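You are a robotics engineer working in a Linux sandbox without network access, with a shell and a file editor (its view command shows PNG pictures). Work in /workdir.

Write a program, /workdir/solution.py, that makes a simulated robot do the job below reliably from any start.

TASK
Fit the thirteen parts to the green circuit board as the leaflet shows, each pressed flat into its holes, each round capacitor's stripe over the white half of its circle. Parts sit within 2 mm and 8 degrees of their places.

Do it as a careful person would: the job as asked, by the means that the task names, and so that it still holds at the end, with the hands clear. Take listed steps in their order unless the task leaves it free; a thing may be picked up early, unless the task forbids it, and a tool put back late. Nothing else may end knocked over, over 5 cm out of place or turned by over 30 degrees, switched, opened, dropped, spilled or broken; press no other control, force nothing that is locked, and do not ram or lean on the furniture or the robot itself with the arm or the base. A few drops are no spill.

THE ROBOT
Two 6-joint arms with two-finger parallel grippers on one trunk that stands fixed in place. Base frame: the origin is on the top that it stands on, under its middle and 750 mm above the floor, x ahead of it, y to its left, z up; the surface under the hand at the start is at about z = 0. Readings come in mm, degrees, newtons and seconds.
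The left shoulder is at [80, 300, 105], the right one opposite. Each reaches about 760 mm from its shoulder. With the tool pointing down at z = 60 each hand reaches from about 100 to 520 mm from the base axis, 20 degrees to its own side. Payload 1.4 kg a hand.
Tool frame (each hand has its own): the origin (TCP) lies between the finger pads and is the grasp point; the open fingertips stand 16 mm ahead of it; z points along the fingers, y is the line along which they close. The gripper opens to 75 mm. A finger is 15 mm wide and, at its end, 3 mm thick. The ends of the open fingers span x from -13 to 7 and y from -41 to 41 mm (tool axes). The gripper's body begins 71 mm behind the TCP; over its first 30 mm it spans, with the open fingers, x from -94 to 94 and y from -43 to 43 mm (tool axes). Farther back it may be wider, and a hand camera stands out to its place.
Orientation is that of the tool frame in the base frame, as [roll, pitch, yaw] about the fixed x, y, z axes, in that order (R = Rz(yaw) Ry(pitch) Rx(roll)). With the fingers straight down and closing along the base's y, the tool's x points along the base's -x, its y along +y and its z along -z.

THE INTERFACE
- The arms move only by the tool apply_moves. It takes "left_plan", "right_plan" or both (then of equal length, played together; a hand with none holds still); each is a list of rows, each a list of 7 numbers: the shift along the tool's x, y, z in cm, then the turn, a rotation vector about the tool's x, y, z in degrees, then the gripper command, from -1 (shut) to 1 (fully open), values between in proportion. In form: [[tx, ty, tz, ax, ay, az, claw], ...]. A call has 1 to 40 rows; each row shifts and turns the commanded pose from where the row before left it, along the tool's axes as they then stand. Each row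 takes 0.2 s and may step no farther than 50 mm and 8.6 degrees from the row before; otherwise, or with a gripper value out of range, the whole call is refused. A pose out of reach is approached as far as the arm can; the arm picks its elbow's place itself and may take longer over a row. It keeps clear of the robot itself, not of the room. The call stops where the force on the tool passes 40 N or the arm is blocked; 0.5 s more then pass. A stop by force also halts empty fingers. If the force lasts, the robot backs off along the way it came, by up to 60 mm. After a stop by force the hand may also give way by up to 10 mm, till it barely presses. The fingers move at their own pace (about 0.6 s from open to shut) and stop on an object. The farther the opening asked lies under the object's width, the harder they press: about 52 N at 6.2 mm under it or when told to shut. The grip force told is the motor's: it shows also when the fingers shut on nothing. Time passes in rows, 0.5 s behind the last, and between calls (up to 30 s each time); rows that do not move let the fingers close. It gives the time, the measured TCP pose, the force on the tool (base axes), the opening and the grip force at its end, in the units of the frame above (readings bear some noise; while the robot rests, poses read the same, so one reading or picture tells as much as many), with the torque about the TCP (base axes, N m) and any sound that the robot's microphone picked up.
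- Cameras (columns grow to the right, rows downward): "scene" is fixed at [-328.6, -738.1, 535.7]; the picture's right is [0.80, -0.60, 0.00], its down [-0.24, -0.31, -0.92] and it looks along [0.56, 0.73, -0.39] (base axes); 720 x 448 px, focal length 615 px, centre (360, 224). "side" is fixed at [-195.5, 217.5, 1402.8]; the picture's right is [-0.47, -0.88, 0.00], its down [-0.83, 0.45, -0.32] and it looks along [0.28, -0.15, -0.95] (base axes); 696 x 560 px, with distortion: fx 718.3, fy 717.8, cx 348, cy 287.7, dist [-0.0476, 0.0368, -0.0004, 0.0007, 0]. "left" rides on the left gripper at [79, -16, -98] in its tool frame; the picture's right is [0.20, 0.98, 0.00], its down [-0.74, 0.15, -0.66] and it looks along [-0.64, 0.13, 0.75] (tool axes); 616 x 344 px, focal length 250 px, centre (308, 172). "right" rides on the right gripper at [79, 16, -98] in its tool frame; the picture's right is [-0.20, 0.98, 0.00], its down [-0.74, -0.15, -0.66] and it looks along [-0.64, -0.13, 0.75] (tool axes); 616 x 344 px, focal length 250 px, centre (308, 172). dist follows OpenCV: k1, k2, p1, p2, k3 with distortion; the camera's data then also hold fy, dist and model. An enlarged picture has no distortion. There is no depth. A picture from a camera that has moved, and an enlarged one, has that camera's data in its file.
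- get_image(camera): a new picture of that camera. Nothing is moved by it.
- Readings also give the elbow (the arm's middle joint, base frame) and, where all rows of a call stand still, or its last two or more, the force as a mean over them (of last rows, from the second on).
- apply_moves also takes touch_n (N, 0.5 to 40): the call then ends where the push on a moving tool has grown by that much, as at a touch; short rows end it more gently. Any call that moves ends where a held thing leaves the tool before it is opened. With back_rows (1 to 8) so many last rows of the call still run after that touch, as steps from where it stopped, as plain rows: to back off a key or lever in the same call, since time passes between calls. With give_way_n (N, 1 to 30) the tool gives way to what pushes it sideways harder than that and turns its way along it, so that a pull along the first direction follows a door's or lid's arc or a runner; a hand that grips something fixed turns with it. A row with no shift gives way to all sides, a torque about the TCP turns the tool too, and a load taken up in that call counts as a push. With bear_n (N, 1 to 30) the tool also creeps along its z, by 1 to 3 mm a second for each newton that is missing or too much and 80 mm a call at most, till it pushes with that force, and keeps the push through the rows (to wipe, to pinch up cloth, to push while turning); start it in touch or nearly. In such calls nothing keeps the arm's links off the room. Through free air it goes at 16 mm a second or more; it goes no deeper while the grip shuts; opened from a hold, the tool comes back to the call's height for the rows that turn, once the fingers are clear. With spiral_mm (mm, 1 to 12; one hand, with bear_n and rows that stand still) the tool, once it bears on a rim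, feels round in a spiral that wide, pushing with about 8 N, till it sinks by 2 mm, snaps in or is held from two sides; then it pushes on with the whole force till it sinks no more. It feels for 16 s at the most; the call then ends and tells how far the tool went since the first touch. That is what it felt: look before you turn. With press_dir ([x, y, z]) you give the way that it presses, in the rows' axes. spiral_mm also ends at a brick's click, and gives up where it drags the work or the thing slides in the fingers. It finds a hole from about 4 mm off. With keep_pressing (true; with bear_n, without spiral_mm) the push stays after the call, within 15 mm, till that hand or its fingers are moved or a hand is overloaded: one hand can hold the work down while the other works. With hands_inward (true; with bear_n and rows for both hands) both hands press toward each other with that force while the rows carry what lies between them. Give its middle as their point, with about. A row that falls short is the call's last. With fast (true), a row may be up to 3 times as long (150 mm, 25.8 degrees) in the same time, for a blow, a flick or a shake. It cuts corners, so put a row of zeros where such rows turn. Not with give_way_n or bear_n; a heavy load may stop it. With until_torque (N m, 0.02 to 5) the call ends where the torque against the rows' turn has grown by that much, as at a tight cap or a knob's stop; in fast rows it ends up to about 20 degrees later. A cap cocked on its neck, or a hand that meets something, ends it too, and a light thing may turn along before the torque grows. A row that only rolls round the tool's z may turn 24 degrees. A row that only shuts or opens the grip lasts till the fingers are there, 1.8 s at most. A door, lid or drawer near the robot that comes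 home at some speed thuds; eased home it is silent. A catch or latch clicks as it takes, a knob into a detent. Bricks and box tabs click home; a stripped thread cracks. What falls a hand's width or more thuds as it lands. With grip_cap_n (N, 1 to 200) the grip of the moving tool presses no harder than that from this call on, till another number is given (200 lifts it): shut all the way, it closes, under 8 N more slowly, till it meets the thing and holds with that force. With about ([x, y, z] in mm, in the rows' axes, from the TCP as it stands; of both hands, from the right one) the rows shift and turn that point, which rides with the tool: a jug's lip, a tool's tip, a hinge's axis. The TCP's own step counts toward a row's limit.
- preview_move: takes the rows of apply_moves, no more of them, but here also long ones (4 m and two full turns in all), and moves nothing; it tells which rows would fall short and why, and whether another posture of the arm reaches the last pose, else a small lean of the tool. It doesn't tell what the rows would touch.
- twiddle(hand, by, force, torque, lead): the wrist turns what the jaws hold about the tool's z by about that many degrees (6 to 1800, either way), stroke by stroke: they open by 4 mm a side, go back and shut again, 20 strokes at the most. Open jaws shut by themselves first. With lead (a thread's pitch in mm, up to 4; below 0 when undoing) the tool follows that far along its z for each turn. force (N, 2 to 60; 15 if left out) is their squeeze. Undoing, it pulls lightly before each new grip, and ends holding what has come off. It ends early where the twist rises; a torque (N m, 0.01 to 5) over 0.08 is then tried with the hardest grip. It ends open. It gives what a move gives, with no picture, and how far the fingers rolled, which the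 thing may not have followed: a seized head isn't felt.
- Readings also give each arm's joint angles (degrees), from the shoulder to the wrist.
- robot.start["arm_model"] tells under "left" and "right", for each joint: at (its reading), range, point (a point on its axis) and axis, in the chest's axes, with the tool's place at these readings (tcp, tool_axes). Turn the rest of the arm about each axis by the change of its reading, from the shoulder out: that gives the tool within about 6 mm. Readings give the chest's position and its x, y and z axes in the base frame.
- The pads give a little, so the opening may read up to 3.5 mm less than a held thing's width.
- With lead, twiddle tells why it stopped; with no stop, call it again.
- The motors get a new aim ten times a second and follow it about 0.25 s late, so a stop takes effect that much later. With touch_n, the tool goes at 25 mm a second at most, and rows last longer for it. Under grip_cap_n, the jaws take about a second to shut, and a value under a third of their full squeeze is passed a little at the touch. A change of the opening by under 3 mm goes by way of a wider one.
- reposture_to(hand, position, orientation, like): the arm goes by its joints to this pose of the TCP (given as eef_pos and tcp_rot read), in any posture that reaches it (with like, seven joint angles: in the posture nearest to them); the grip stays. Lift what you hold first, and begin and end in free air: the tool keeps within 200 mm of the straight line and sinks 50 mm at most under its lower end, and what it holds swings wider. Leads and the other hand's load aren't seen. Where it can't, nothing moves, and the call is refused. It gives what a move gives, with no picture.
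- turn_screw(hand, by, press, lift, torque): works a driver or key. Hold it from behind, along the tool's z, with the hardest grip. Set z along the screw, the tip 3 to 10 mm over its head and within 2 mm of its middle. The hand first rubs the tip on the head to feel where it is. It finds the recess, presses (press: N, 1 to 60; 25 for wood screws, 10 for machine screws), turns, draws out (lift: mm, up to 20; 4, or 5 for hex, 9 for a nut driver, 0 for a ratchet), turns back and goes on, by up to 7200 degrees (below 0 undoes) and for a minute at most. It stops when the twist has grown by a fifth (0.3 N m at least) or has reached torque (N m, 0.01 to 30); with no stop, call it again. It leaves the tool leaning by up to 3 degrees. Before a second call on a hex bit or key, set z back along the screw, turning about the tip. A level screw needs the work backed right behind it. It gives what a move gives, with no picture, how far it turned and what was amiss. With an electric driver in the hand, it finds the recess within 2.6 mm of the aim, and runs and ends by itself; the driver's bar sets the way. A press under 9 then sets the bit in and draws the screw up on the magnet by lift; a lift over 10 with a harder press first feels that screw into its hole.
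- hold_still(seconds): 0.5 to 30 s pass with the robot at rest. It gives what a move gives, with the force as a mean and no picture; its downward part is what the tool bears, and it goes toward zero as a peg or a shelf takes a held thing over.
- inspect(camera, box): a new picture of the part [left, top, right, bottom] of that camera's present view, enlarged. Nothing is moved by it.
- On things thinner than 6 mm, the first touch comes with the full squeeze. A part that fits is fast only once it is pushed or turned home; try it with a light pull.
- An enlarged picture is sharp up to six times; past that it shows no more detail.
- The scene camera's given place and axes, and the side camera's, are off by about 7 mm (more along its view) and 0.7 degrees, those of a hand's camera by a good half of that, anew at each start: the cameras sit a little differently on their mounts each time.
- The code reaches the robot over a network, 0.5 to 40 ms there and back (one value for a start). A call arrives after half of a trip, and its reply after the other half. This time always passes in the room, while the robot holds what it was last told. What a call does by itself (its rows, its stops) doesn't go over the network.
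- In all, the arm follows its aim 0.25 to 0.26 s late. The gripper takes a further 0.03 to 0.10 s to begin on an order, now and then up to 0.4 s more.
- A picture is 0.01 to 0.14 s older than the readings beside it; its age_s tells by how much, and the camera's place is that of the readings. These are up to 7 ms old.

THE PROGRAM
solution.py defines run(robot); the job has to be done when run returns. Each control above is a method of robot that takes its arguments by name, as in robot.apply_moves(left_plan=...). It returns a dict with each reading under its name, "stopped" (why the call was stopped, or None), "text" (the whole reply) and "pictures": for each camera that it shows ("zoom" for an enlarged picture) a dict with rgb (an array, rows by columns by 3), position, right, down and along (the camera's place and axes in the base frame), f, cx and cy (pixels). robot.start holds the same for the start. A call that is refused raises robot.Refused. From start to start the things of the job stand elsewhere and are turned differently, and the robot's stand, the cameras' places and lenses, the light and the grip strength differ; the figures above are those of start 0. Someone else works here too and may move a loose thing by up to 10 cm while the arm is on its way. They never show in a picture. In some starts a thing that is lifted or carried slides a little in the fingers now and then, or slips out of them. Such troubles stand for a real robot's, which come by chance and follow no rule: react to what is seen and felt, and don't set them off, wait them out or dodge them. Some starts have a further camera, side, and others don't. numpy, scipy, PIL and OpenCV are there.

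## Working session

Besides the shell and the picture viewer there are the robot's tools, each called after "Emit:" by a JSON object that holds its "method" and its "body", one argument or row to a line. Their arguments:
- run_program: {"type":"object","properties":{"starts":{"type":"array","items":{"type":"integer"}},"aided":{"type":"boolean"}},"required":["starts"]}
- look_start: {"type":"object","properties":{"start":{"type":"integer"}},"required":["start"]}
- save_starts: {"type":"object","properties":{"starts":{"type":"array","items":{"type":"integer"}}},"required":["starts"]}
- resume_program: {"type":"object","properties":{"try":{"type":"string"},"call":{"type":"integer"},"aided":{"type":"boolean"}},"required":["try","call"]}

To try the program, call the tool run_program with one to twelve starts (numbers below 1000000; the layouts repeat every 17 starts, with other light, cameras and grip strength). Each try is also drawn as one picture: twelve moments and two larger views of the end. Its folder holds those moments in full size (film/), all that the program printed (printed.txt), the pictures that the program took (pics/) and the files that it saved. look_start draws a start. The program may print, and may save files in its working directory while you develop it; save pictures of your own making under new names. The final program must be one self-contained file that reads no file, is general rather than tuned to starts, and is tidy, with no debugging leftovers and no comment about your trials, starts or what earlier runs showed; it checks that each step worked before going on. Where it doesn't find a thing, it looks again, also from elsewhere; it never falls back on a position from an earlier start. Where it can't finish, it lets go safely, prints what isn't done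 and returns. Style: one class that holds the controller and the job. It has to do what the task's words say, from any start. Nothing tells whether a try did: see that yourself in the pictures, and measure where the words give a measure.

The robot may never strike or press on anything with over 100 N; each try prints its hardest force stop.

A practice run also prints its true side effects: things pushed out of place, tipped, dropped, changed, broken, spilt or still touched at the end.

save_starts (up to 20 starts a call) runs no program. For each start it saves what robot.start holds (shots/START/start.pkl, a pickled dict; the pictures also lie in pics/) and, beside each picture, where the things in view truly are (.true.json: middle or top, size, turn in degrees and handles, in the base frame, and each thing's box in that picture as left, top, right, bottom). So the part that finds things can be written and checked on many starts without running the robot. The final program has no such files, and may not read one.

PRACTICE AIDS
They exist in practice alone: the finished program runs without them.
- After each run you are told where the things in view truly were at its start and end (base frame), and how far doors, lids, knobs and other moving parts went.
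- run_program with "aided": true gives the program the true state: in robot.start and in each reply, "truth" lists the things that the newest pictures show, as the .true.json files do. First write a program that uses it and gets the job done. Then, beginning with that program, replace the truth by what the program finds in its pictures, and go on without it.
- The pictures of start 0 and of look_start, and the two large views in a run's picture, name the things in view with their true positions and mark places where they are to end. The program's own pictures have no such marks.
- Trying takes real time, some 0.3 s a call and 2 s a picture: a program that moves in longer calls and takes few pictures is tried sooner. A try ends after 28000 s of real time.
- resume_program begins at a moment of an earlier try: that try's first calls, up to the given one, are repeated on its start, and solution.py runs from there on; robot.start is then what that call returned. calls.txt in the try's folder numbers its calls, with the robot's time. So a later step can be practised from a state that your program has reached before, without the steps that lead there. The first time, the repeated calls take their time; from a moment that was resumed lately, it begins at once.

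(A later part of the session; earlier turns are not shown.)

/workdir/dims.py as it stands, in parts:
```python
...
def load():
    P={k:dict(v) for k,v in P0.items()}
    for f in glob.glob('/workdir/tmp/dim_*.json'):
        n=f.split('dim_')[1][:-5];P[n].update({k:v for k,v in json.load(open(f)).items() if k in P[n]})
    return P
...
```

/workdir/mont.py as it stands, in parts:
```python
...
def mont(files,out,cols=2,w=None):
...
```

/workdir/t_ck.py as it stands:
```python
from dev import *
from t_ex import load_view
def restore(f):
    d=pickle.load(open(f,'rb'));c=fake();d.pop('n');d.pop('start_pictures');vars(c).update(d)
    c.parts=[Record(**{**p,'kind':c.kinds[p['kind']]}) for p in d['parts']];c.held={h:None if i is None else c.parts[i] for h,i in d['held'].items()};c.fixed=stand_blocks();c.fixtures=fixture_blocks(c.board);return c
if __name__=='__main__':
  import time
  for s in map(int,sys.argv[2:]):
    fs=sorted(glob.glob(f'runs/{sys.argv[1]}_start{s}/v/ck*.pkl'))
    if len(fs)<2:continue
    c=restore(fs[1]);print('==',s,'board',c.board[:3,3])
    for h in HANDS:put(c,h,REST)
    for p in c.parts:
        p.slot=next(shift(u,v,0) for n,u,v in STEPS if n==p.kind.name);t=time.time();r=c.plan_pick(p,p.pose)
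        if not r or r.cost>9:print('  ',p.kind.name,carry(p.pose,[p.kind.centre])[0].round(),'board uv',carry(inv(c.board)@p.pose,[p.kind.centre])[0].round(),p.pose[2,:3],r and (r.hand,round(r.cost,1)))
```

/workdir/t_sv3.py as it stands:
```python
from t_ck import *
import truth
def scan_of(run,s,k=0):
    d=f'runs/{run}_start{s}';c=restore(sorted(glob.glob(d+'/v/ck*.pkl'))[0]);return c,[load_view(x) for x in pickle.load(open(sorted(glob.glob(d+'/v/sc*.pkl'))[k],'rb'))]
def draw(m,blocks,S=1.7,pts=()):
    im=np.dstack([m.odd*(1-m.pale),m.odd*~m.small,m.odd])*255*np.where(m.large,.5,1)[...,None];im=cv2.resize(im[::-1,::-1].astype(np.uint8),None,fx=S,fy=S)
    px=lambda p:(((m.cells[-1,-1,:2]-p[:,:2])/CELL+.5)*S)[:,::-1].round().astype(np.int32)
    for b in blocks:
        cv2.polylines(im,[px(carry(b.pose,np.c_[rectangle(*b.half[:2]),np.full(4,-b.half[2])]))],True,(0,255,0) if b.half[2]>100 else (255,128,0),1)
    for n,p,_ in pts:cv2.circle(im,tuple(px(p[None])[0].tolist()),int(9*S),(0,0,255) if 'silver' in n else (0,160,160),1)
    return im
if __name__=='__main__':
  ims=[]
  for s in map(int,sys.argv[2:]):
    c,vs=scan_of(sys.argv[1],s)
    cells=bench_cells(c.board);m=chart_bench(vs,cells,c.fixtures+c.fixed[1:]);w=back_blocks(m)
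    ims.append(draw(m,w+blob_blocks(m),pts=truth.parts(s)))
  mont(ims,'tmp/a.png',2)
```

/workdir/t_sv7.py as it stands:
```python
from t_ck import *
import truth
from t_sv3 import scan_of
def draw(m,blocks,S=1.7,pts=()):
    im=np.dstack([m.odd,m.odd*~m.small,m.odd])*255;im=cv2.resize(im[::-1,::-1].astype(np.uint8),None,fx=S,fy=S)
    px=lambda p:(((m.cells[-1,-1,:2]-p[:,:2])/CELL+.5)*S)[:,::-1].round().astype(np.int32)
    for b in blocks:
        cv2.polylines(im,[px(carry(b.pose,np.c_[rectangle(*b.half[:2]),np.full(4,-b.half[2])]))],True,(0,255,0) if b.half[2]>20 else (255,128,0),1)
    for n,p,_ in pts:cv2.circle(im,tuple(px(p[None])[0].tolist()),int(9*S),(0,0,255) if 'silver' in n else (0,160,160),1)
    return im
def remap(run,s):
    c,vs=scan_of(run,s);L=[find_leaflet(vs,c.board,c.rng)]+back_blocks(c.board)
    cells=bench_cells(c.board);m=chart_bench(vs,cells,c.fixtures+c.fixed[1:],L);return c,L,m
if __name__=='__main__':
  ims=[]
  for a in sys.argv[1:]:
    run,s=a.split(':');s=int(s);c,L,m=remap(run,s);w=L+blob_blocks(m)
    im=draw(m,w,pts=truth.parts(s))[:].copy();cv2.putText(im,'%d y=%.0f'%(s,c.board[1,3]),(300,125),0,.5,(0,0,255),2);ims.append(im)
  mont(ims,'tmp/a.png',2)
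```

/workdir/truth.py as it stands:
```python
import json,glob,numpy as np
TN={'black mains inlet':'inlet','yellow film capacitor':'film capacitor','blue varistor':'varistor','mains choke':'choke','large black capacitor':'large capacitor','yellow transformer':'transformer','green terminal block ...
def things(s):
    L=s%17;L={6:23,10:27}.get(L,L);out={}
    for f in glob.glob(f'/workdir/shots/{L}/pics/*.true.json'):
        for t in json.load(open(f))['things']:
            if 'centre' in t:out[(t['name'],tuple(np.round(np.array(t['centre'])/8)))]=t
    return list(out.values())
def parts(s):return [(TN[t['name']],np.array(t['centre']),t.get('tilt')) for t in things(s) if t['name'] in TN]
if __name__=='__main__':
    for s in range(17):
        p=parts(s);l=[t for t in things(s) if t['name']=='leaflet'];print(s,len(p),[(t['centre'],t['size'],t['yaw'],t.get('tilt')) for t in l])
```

View /workdir/tmp/a.png

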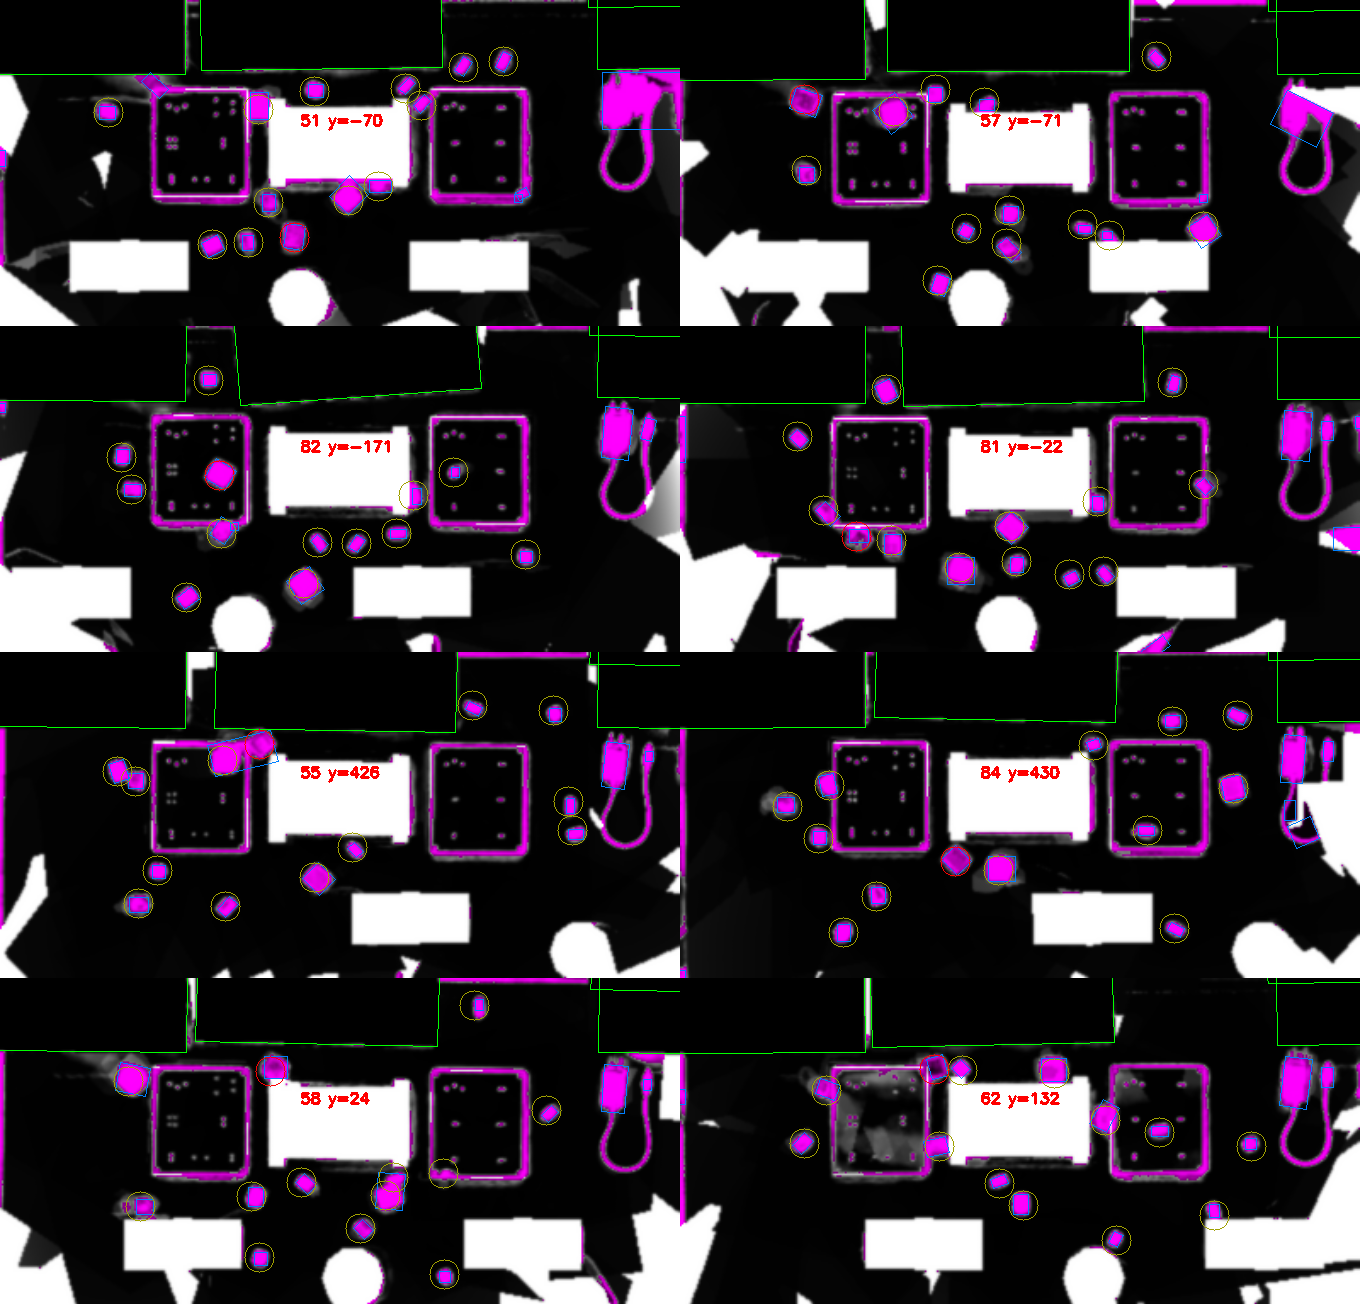

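```bash
cd /workdir && export OMP_NUM_THREADS=1 && python3 - <<'E'
from t_sv7 import *
ims=[]
for s,cam in ((14,'side'),(0,'side'),(0,'scene'),(13,'scene')):
    d=pickle.load(open(f'shots/{s}/start.pkl','rb'));p=d['pictures'][cam];print(s,cam,p['position'],p['along'])
    im=np.zeros((560,720,3),np.uint8);a=p['rgb'][:560,:720,::-1];im[:a.shape[0],:a.shape[1]]=a;ims.append(im)
mont(ims,'tmp/a.png',2)
E
```

```text
14 side [   8.6  156.6 1059. ] [ 0.21 -0.23 -0.95]
0 side [-195.5  217.5 1402.8] [ 0.28 -0.15 -0.95]
0 scene [-328.6 -738.1  535.7] [ 0.56  0.73 -0.39]
13 scene [-344.4 1058.9  662.8] [ 0.41 -0.81 -0.42]
```

View /workdir/tmp/a.png

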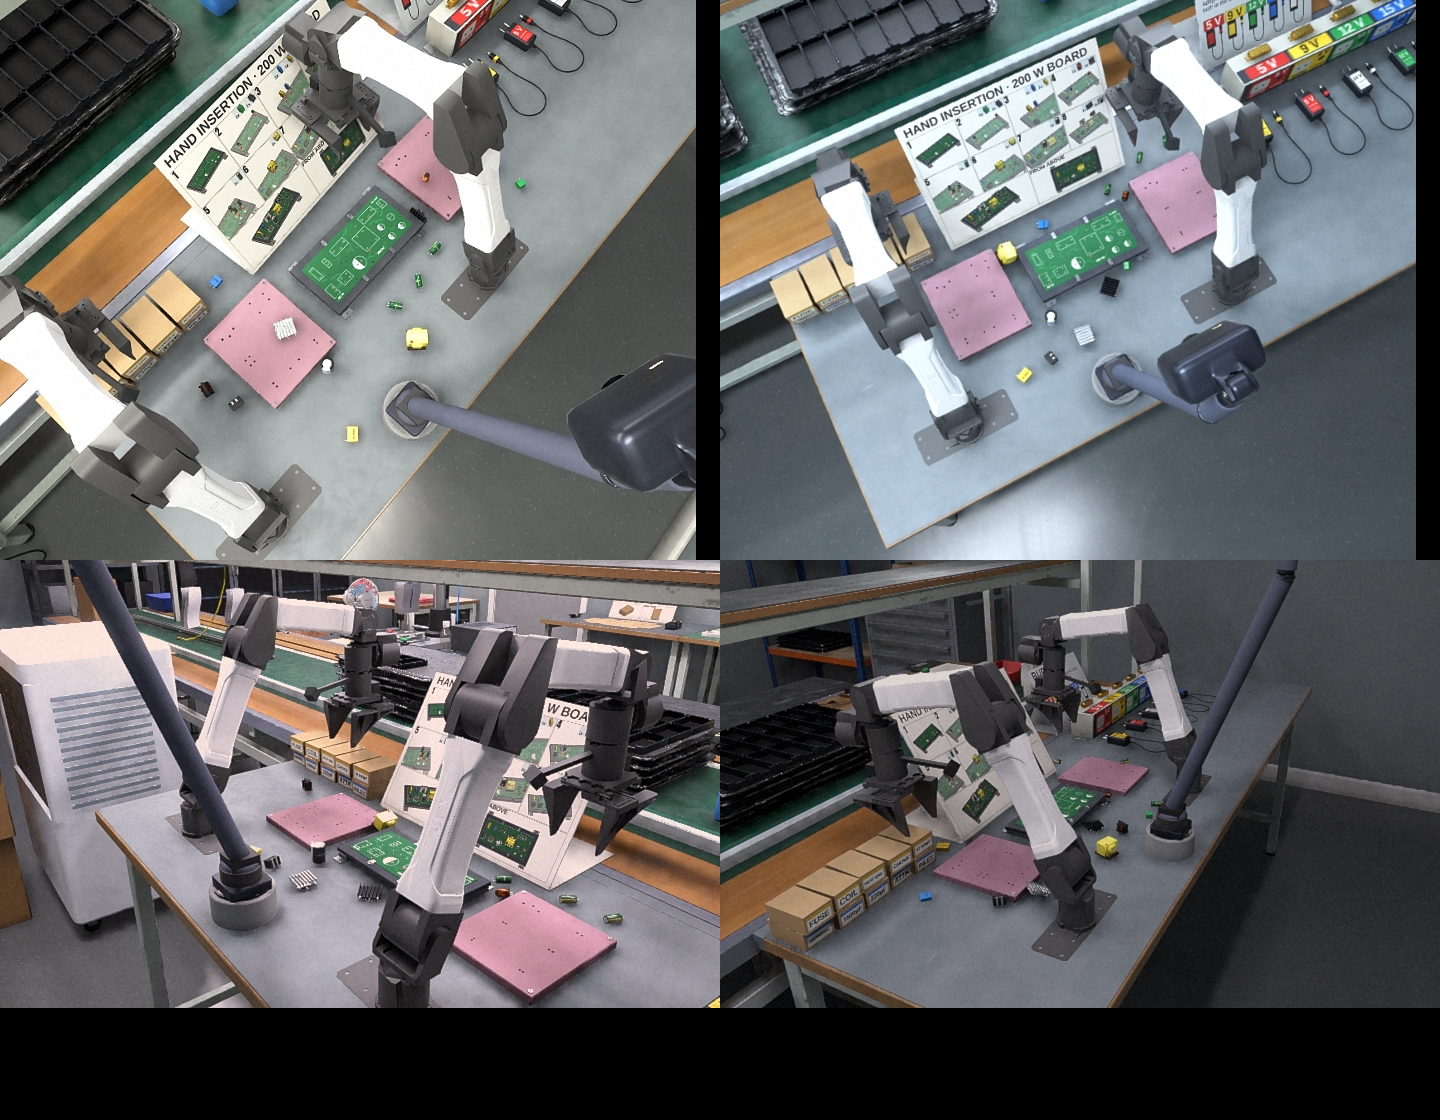

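```bash
cd /workdir; ls; wc -l src/*.py; cat opt.json
```

```text
__pycache__
ba0.py
brd0.py
build.py
dev.py
devcal.py
dims.py
ed.py
fing.py
fing2.py
fr.py
ho.py
hyst.py
kfit.py
kfit2.py
kin.py
log.txt
mont.py
moves.pkl
opt.json
optdim.py
pics
por.py
prep8.py
rig.py
runs
sh_log.py
shots
solution.py
src
src_bak_0515
src_bak_0900
src_bak_run027
src_bak_run029
start0
t_ac.py
t_ac2.py
t_area.py
t_bo.py
t_board.py
t_body.py
t_body2.py
t_body3.py
t_body4.py
t_body5.py
t_bx.py
t_cal.py
t_cal10.py
t_cal11.py
t_cal2.py
t_cal3.py
t_cal4.py
t_cal5.py
t_cal6.py
t_cal7.py
t_cal8.py
t_cal9.py
t_ck.py
t_dg.py
t_dk.py
t_dk2.py
t_dr.py
t_e2.py
t_e3.py
t_ex.py
t_fit.py
t_fr.py
t_fr2.py
t_fr3.py
t_fr4.py
t_g1.py
t_g2.py
t_g3.py
t_g4.py
t_g5.py
t_gap.py
t_hd.py
t_hd2.py
t_id.py
t_ins.py
t_ins1.py
t_ins2.py
t_lf0.py
t_lf1.py
t_lo.py
t_m2.py
t_m3.py
t_mem.py
t_mv.py
t_ol.py
t_pl2.py
t_pl3.py
t_plan.py
t_prof.py
t_q.py
t_ro.py
t_ro2.py
t_ro3.py
t_ro4.py
t_sil.py
t_sn.py
t_st.py
t_stat.py
t_sum.py
t_sum2.py
t_sv.py
t_sv2.py
t_sv3.py
t_sv4.py
t_sv5.py
t_sv6.py
t_sv7.py
t_v.py
t_w.py
t_x1.py
t_x2.py
tmp
truth.py
v
views.py
vis0.py
x_cal.py
x_dev.py
x_dock.py
x_ins.py
x_prev.py
x_prev2.py
x_pull.py
x_stair.py
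x_stiff.py
   191 src/a_geom.py
   104 src/b_shapes.py
   141 src/c_parts.py
   161 src/d_fit.py
   266 src/e_search.py
   109 src/f_board.py
   144 src/g_space.py
    72 src/h_errors.py
   118 src/i_grasps.py
   128 src/j_bench.py
   377 src/m_control.py
    53 src/n_calibrate.py
   156 src/o_survey.py
   200 src/p_plan.py
   483 src/q_handle.py
   153 src/r_job.py
  2856 total
{"troubles":8,"step_limit":700,"limit":1500,"only":["inlet","film capacitor","coil"],"80":{"tamp":1,"only":["inlet","small capacitor"]}}
```

```bash
cd /workdir; cat src/p_plan.py; cat t_hd2.py
```

```text
    # ------------------------------------------------------------ choosing grasps

    def ill_fame(self, hand, T):
        """A cost for tool poses near those at which a hand has failed."""
        return sum(4 * ramp(distance(T, P), 25, 3) * ramp(angle_between(T, P), 40, 5) for by, P in self.failures if by == hand)

    def pose_cost(self, hand, part, T, widths):
        """How awkward tool poses are for a hand that comes down to them with these openings."""
        (q, above), room = self.solve(hand, np.stack([T, shift(0, 0, 35) @ T]))
        blocks, other = self.blocks(part), self.body(OTHER[hand], REST)
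        terms = (lambda k: 4 * shortfall(self.guard_room(hand, np.stack([q[k], above[k]])).min(0), 1, 16),
                 lambda k: 2 * shortfall(self.room_around(self.shadow(hand, q[k]), blocks, other), 4, 20),
                 lambda k: 0.5 * shortfall(skin_gaps(T[k], widths[k], blocks), 0.3, 1.2),
                 lambda k: 3 * shortfall(skin_gaps(shift(0, 0, 4) @ T[k], widths[k], blocks), 0.8, 4.5))
        cost = 2 * shortfall(room.min(0), 3, 14) + 5 * (1 + T[:, 2, 2]) + self.ill_fame(hand, T)
        for term in terms:
            k = np.flatnonzero(np.isfinite(cost))
            if len(k):
                cost[k] += term(k)
        return cost

    def pick_grasps(self, hand, part, P):
        """The grasps by which a hand can take a part that lies at P, their costs and their openings."""
        G = grasps(part.kind, P, 45)
        G = G[(carry(P @ G, [[TIP_MIDDLE, 0, TIP]])[:, 0, 2] > 0) & (self.solve(hand, P @ G)[1] > 3)]
        cost = hold_cost(part.kind, G)
        G, cost = G[np.isfinite(cost)], cost[np.isfinite(cost)]
        widths = grasp_width(part.kind, G)
        wide, narrow = (self.pose_cost(hand, part, P @ G, widths + extra) + extra_cost for extra, extra_cost in ((14, 0), (7, 1)))
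        return Record(poses=G, cost=cost + np.minimum(wide, narrow), openings=widths + np.where(wide <= narrow, 14, 7))

    def slot_costs(self, hand, part, G):
        """For each way round that a part may sit in its place, how awkward grasps are there."""
        lean = 4 * shortfall(-G[:, 2, 2], np.cos(np.radians(36)), np.cos(np.radians(12)))
        low = 3 * shortfall(carry(G, [[x, 0, TIP] for x in FINGER[0, 1:3]])[..., 2].min(1), 0.3, 5.0)
        return np.array([lean + low + self.pose_cost(hand, part, self.board @ part.slot @ way @ G, grasp_width(part.kind, G) + 5)
                         for way in part.kind.symmetries])

    def slot_grasps(self, hand, part):
        """A choice of the grasps with which a hand can fit a part, and their costs."""
        G = grasps(part.kind, np.eye(4), 31)
        G = G[(np.abs(G[:, 2, 1]) < 0.01) & (carry(G, [[TIP_MIDDLE, 0, TIP]])[:, 0, 2] > 3)]
        cost = 1.5 * hold_cost(part.kind, G)
        G, cost = G[np.isfinite(cost)], cost[np.isfinite(cost)]
        cost += self.slot_costs(hand, part, G).min(0)
        k = np.argsort(cost)[:min(400, np.isfinite(cost).sum())]
        return G[k], cost[k]

    def pair_cost(self, giver, kind, given, taken):
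        """How tight it is for the other hand to take a part by these grasps while the giver holds it by one."""
        D, cost = inv(given) @ taken, np.zeros(len(taken))
        own, widths = grasp_width(kind, given), grasp_width(kind, taken)
        for width in np.unique(widths):
            k, least = np.flatnonzero(widths == width), np.full(len(taken), np.inf)
            for open_own, open_other, back in ((0, 0, 0), (0, 12, 0), (12, 0, 0), (0, 12, 14), (12, 0, 14)):
                if len(k):
                    fingers, bodies = hand_gaps(giver, own + open_own, OTHER[giver], width + open_other, D[k] @ shift(0, 0, -back))
                    least[k] = np.minimum(least[k], np.minimum(fingers, bodies / 4))
                    k = k[least[k] > 0.8]
            cost[widths == width] = 5 * shortfall(least[widths == width], 0.8, 4.0)
        return cost

    def stance(self, hand, q):
        return arm_balls(hand, self.arm[hand].foot, q, np.r_[finger_balls(40), hand_balls(hand)])

    def air_blocks(self):
        return self.fixed + self.walls + [block(np.eye(4), 2000, 2000, (0, 40))]

    def middle_stances(self, hand):
        """Free tool poses of a hand in the air between the arms, and their joint angles."""
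        if hand not in self.stances:
            T = pose(Rotation.random(60000, random_state=0).as_matrix(), self.rng.uniform((170, -190, 80), (330, 190, 260), (60000, 3)))
            q, room = self.solve(hand, T)
            T, q = T[room > 8], q[room > 8]
            free = self.room_around(self.stance(hand, q), self.air_blocks(), self.body(OTHER[hand], REST)) > 22
            free &= guard_gap(q) > 25
            self.stances[hand] = T[free], q[free]
        return self.stances[hand]

    def meeting(self, giver, D):
        """The giver's joint angles at which the other hand best reaches the pose D in the giver's tool frame, or None."""
        taker = OTHER[giver]
        T, q = self.middle_stances(giver)
        other, room = self.solve(taker, T @ D)
        T, q, other, room = T[room > 8], q[room > 8], other[room > 8], room[room > 8]
        if not len(T):
            return None
        room = np.minimum(room, self.solve(taker, T @ D @ shift(0, 0, -50))[1])
        one, two = self.stance(giver, q), self.stance(taker, other)
        apart = np.minimum(self.room_around(two, self.air_blocks(), one[:, :LINKS]), ball_gaps(one, two[:, :LINKS]) - 20)
        apart = np.minimum(apart, guard_gap(other) - 10)
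        over_board = (np.abs(carry(inv(self.board), T[:, :3, 3])[:, :2]) < np.add(BOARD_HALF, 25)).all(1)
        cost = shortfall(room, 6, 22) + shortfall(apart, 6, 30) + T[:, 2, 3] / 150 + 0.3 * over_board
        cost += self.ill_fame(giver, T)
        return q[np.argmin(cost)] if np.isfinite(cost.min()) else None

    def plan_handover(self, giver, part, given, given_cost):
        """The best pair of one of the giver's grasps and a grasp with which the other hand can fit the part, or None."""
        taken, taken_cost = self.slot_grasps(OTHER[giver], part)
        if not (len(taken) and len(given)):
            return None
        costs, unpaired = taken_cost + given_cost[:, None], np.ones(len(given), bool)
        for _ in range(len(given) + 25):
            a, b = np.unravel_index(np.argmin(costs + 0.3 * unpaired[:, None]), costs.shape)
            if not np.isfinite(costs[a, b]):
                break
            if unpaired[a]:
                costs[a] += self.pair_cost(giver, part.kind, given[a], taken)
                unpaired[a] = False
                continue
            joints = self.meeting(giver, inv(given[a]) @ taken[b])
            if joints is not None:
                return Record(cost=costs[a, b] + 2, given=a, taken=taken[b], joints=joints)
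            costs[np.ix_(angle_between(given, given[a]) < 5, angle_between(taken, taken[b]) < 5)] = np.inf
        return None

    def plan_pick(self, part, P):
        """The best way to take a part that lies at P: to fit it at once, to hand it over, or only to move it."""
        options = {hand: self.pick_grasps(hand, part, P) for hand in HANDS}
        options = {hand: option for hand, option in options.items() if np.isfinite(option.cost).any()}
        plans = []

        def offer(hand, k, cost):
            plans.append(Record(cost=cost, hand=hand, grasp=options[hand].poses[k], opening=options[hand].openings[k]))

        for hand, option in options.items():
            k = np.argsort(option.cost)[:1500]
            direct = option.cost[k] + self.slot_costs(hand, part, option.poses[k]).min(0)
            offer(hand, k[np.argmin(direct)], direct.min())
            offer(hand, k[0], option.cost[k[0]] + DETOUR)
        for hand, option in options.items():
            if min(plan.cost for plan in plans) > option.cost.min() + 3:
                k = varied(option.poses, option.cost, 70)
                handover = self.plan_handover(hand, part, option.poses[k], option.cost[k])
                if handover:
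                    offer(hand, k[handover.given], handover.cost)
        return min(plans, key=lambda plan: plan.cost, default=None)

    def spot_cost(self, part, spots):
        """How awkward it would be to take a part from some spots on the bench."""
        around = [b for b in self.blocks(part) if b.pose[2, 3] + b.half[2] > 3]
        balls = np.c_[spots[:, :2], np.tile([8.0, 0.0], (len(spots), 1))][:, None]
        room = np.minimum(gaps(balls, around, 90.0), rod_gaps(np.abs(balls), GUARD_STAND) - 15) - part.kind.model.radius
        reach = np.hypot(spots[:, 0] - BASE_X, np.abs(spots[:, 1]) - BASE_Y)
        return 8 * ramp(room, 55, -10) ** 2 + 12 * ramp(reach, 380, 620) + 3 * ramp(reach, 190, 110) + 8 * ramp(spots[:, 0], 380, 530)

    def grasp_outlook(self, part, spots):
        """The cost of a plain grasp of a part at some spots, on average over the ways that it may be turned there."""
        R = axis_rot(2, np.arange(0, 360, 30))[:, None] @ TOOL_DOWN @ axis_rot(1, np.arange(-30, 31, 15))
        tips = np.c_[spots[:, :2], floor_heights(self.fixtures, spots) + 4.5]
        T = (pose(R, tips[:, None, None]) @ shift(-TIP_MIDDLE, 0, -TIP)).reshape(-1, 4, 4)
        costs = np.array([self.pose_cost(hand, part, T, np.full(len(T), part.kind.size[:2].max() + 8)) for hand in HANDS])
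        return costs.reshape(2, len(spots), 2, 6, -1).min((0, 2, 4)).clip(0, 16).mean(1)

    def shoves(self, part):
        """The steps by which a part is free to slide, and how much worse off it would be after each."""
        points = carry(part.pose, np.r_[part.kind.body, part.kind.tips])
        centre, floor = carry(part.pose, [part.kind.centre]), points[:, 2].min()
        points[:, 2] = np.maximum(points[:, 2], floor + 4)
        steps = (self.board[:3, :3] @ axis_rot(2, np.arange(0, 360, 10)))[:, None, :, 0] * np.arange(0, 91, 10)[:, None]
        free = gaps(as_balls(points + steps[:, :, None]), [b for b in self.blocks(part) if b.pose[2, 3] + b.half[2] > floor + 4])
        is_open = np.logical_and.accumulate(free >= min(free[0, 0] - 1.5, 2.0), axis=1)
        is_open &= centre[0, 0] + steps[..., 0] >= min(centre[0, 0], -5)
        steps = steps[is_open & np.isin(np.arange(10), (2, 3, 4, 6, 9))]
        spots = np.r_[centre, centre + steps]
        costs = self.grasp_outlook(part, spots) + 0.7 * self.spot_cost(part, spots)
        return steps, costs[1:] - costs[0] + np.linalg.norm(steps, axis=1) / 60

    def plan_shove(self, part, steps, costs):
        """The best of some tries, one for each step, at shoving a part with shut fingertips."""
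        count, ways = len(steps), unit(steps)
        points, centre = carry(part.pose, np.r_[part.kind.body, part.kind.tips]), carry(part.pose, [part.kind.centre])[0]
        gap = self.rng.uniform(4, 26, count)
        tips = centre - ways * (((centre - points) @ ways.T).max(0) + gap)[:, None]
        tips[:, 2] = np.maximum(floor_heights(self.fixtures, tips), points[:, 2].min()) + self.rng.uniform(2.5, 7, count)
        leans, yaws = (axis_rot(2, self.rng.uniform(0, 360, count)) for _ in range(2))
        T = pose(rot(leans[:, :, 0] * self.rng.uniform(0, 55, (count, 1))) @ yaws @ TOOL_DOWN, tips) @ shift(-TIP_MIDDLE, 0, -TIP)
        ends = pose(None, steps + ways * (gap - 2)[:, None]) @ T
        costs = costs + gap / 12 + np.where(tips[:, 2] < points[:, 2].max() - 2.5, 0, np.inf)
        plans = []
        for hand in HANDS:
            cost = costs + self.pose_cost(hand, part, T, np.zeros(count)) / 3
            k = np.flatnonzero(np.isfinite(cost))
            if len(k):
                cost = cost[k] + self.pose_cost(hand, part, ends[k], 0.0 * k) / 3 + shortfall(skin_gaps(T[k], 0, [part.block]), 2.0, 3.5)
                k = k[np.argmin(cost)]
                plans.append(Record(cost=cost.min(), hand=hand, start=T[k], end=ends[k], step=steps[k]))
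        return plans

    def plan_drag(self, part, count=3000):
        """The best way to shove a part to a better spot, or failing that to one that is little worse; or None."""
        steps, costs = self.shoves(part)
        plans = []
        for slack in np.linspace(-3, 5, 17):
            k = np.flatnonzero(costs < slack)
            if len(k) and min((plan.cost for plan in plans), default=np.inf) > 2 * slack:
                k = self.rng.choice(k, count)
                plans += self.plan_shove(part, steps[k], costs[k])
        return min((plan for plan in plans if np.isfinite(plan.cost)), key=lambda plan: plan.cost, default=None)
from t_hd import *
def simulate(c,p,n=6):
    for i in range(n):
        t=time.time();r=c.plan_pick(p,p.pose);at=carry(p.pose,[p.kind.centre])[0].round()
        if r and r.cost<HOPELESS:print('   pick at',at,r.hand,'%.1f'%r.cost,'lean %.0f'%np.degrees(np.arccos(-(p.pose@r.grasp)[2,2])),'%.0fs'%(time.time()-t),flush=True);return
        d=c.plan_drag(p)
        if not d:print('   NO PLAN at',at,r and r.cost,'%.0fs'%(time.time()-t),flush=True);return
        print('   drag at',at,d.hand,'%.1f'%d.cost,d.step.round(),'tool z',d.start[:3,2],'%.0fs'%(time.time()-t),flush=True)
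        P=shift(d.step)@p.pose;m=carry(P,[p.kind.centre])[0];P=shift(m)@turn(0,0,c.rng.normal()*15)@shift(-m)@P;c.lay(p,P)
if __name__=='__main__':
  for i in map(int,sys.argv[1:]):
    if i<len(CASES):a=CASES[i];c,p=case(*a)
    else:
        a='81 film';c=ready('029',81);p=add(c,'film capacitor',(419,213),115,(1,0,0));p.slot=next(shift(u,v,0) for n,u,v in STEPS if n==p.kind.name)
        _,L,m=remap('029',81)
        for q in c.parts:m.small&=~footprint(q.kind,q.pose,m.cells,6)
        c.walls=[L]+back_blocks(m)
    print('==',a,flush=True);simulate(c,p)
```

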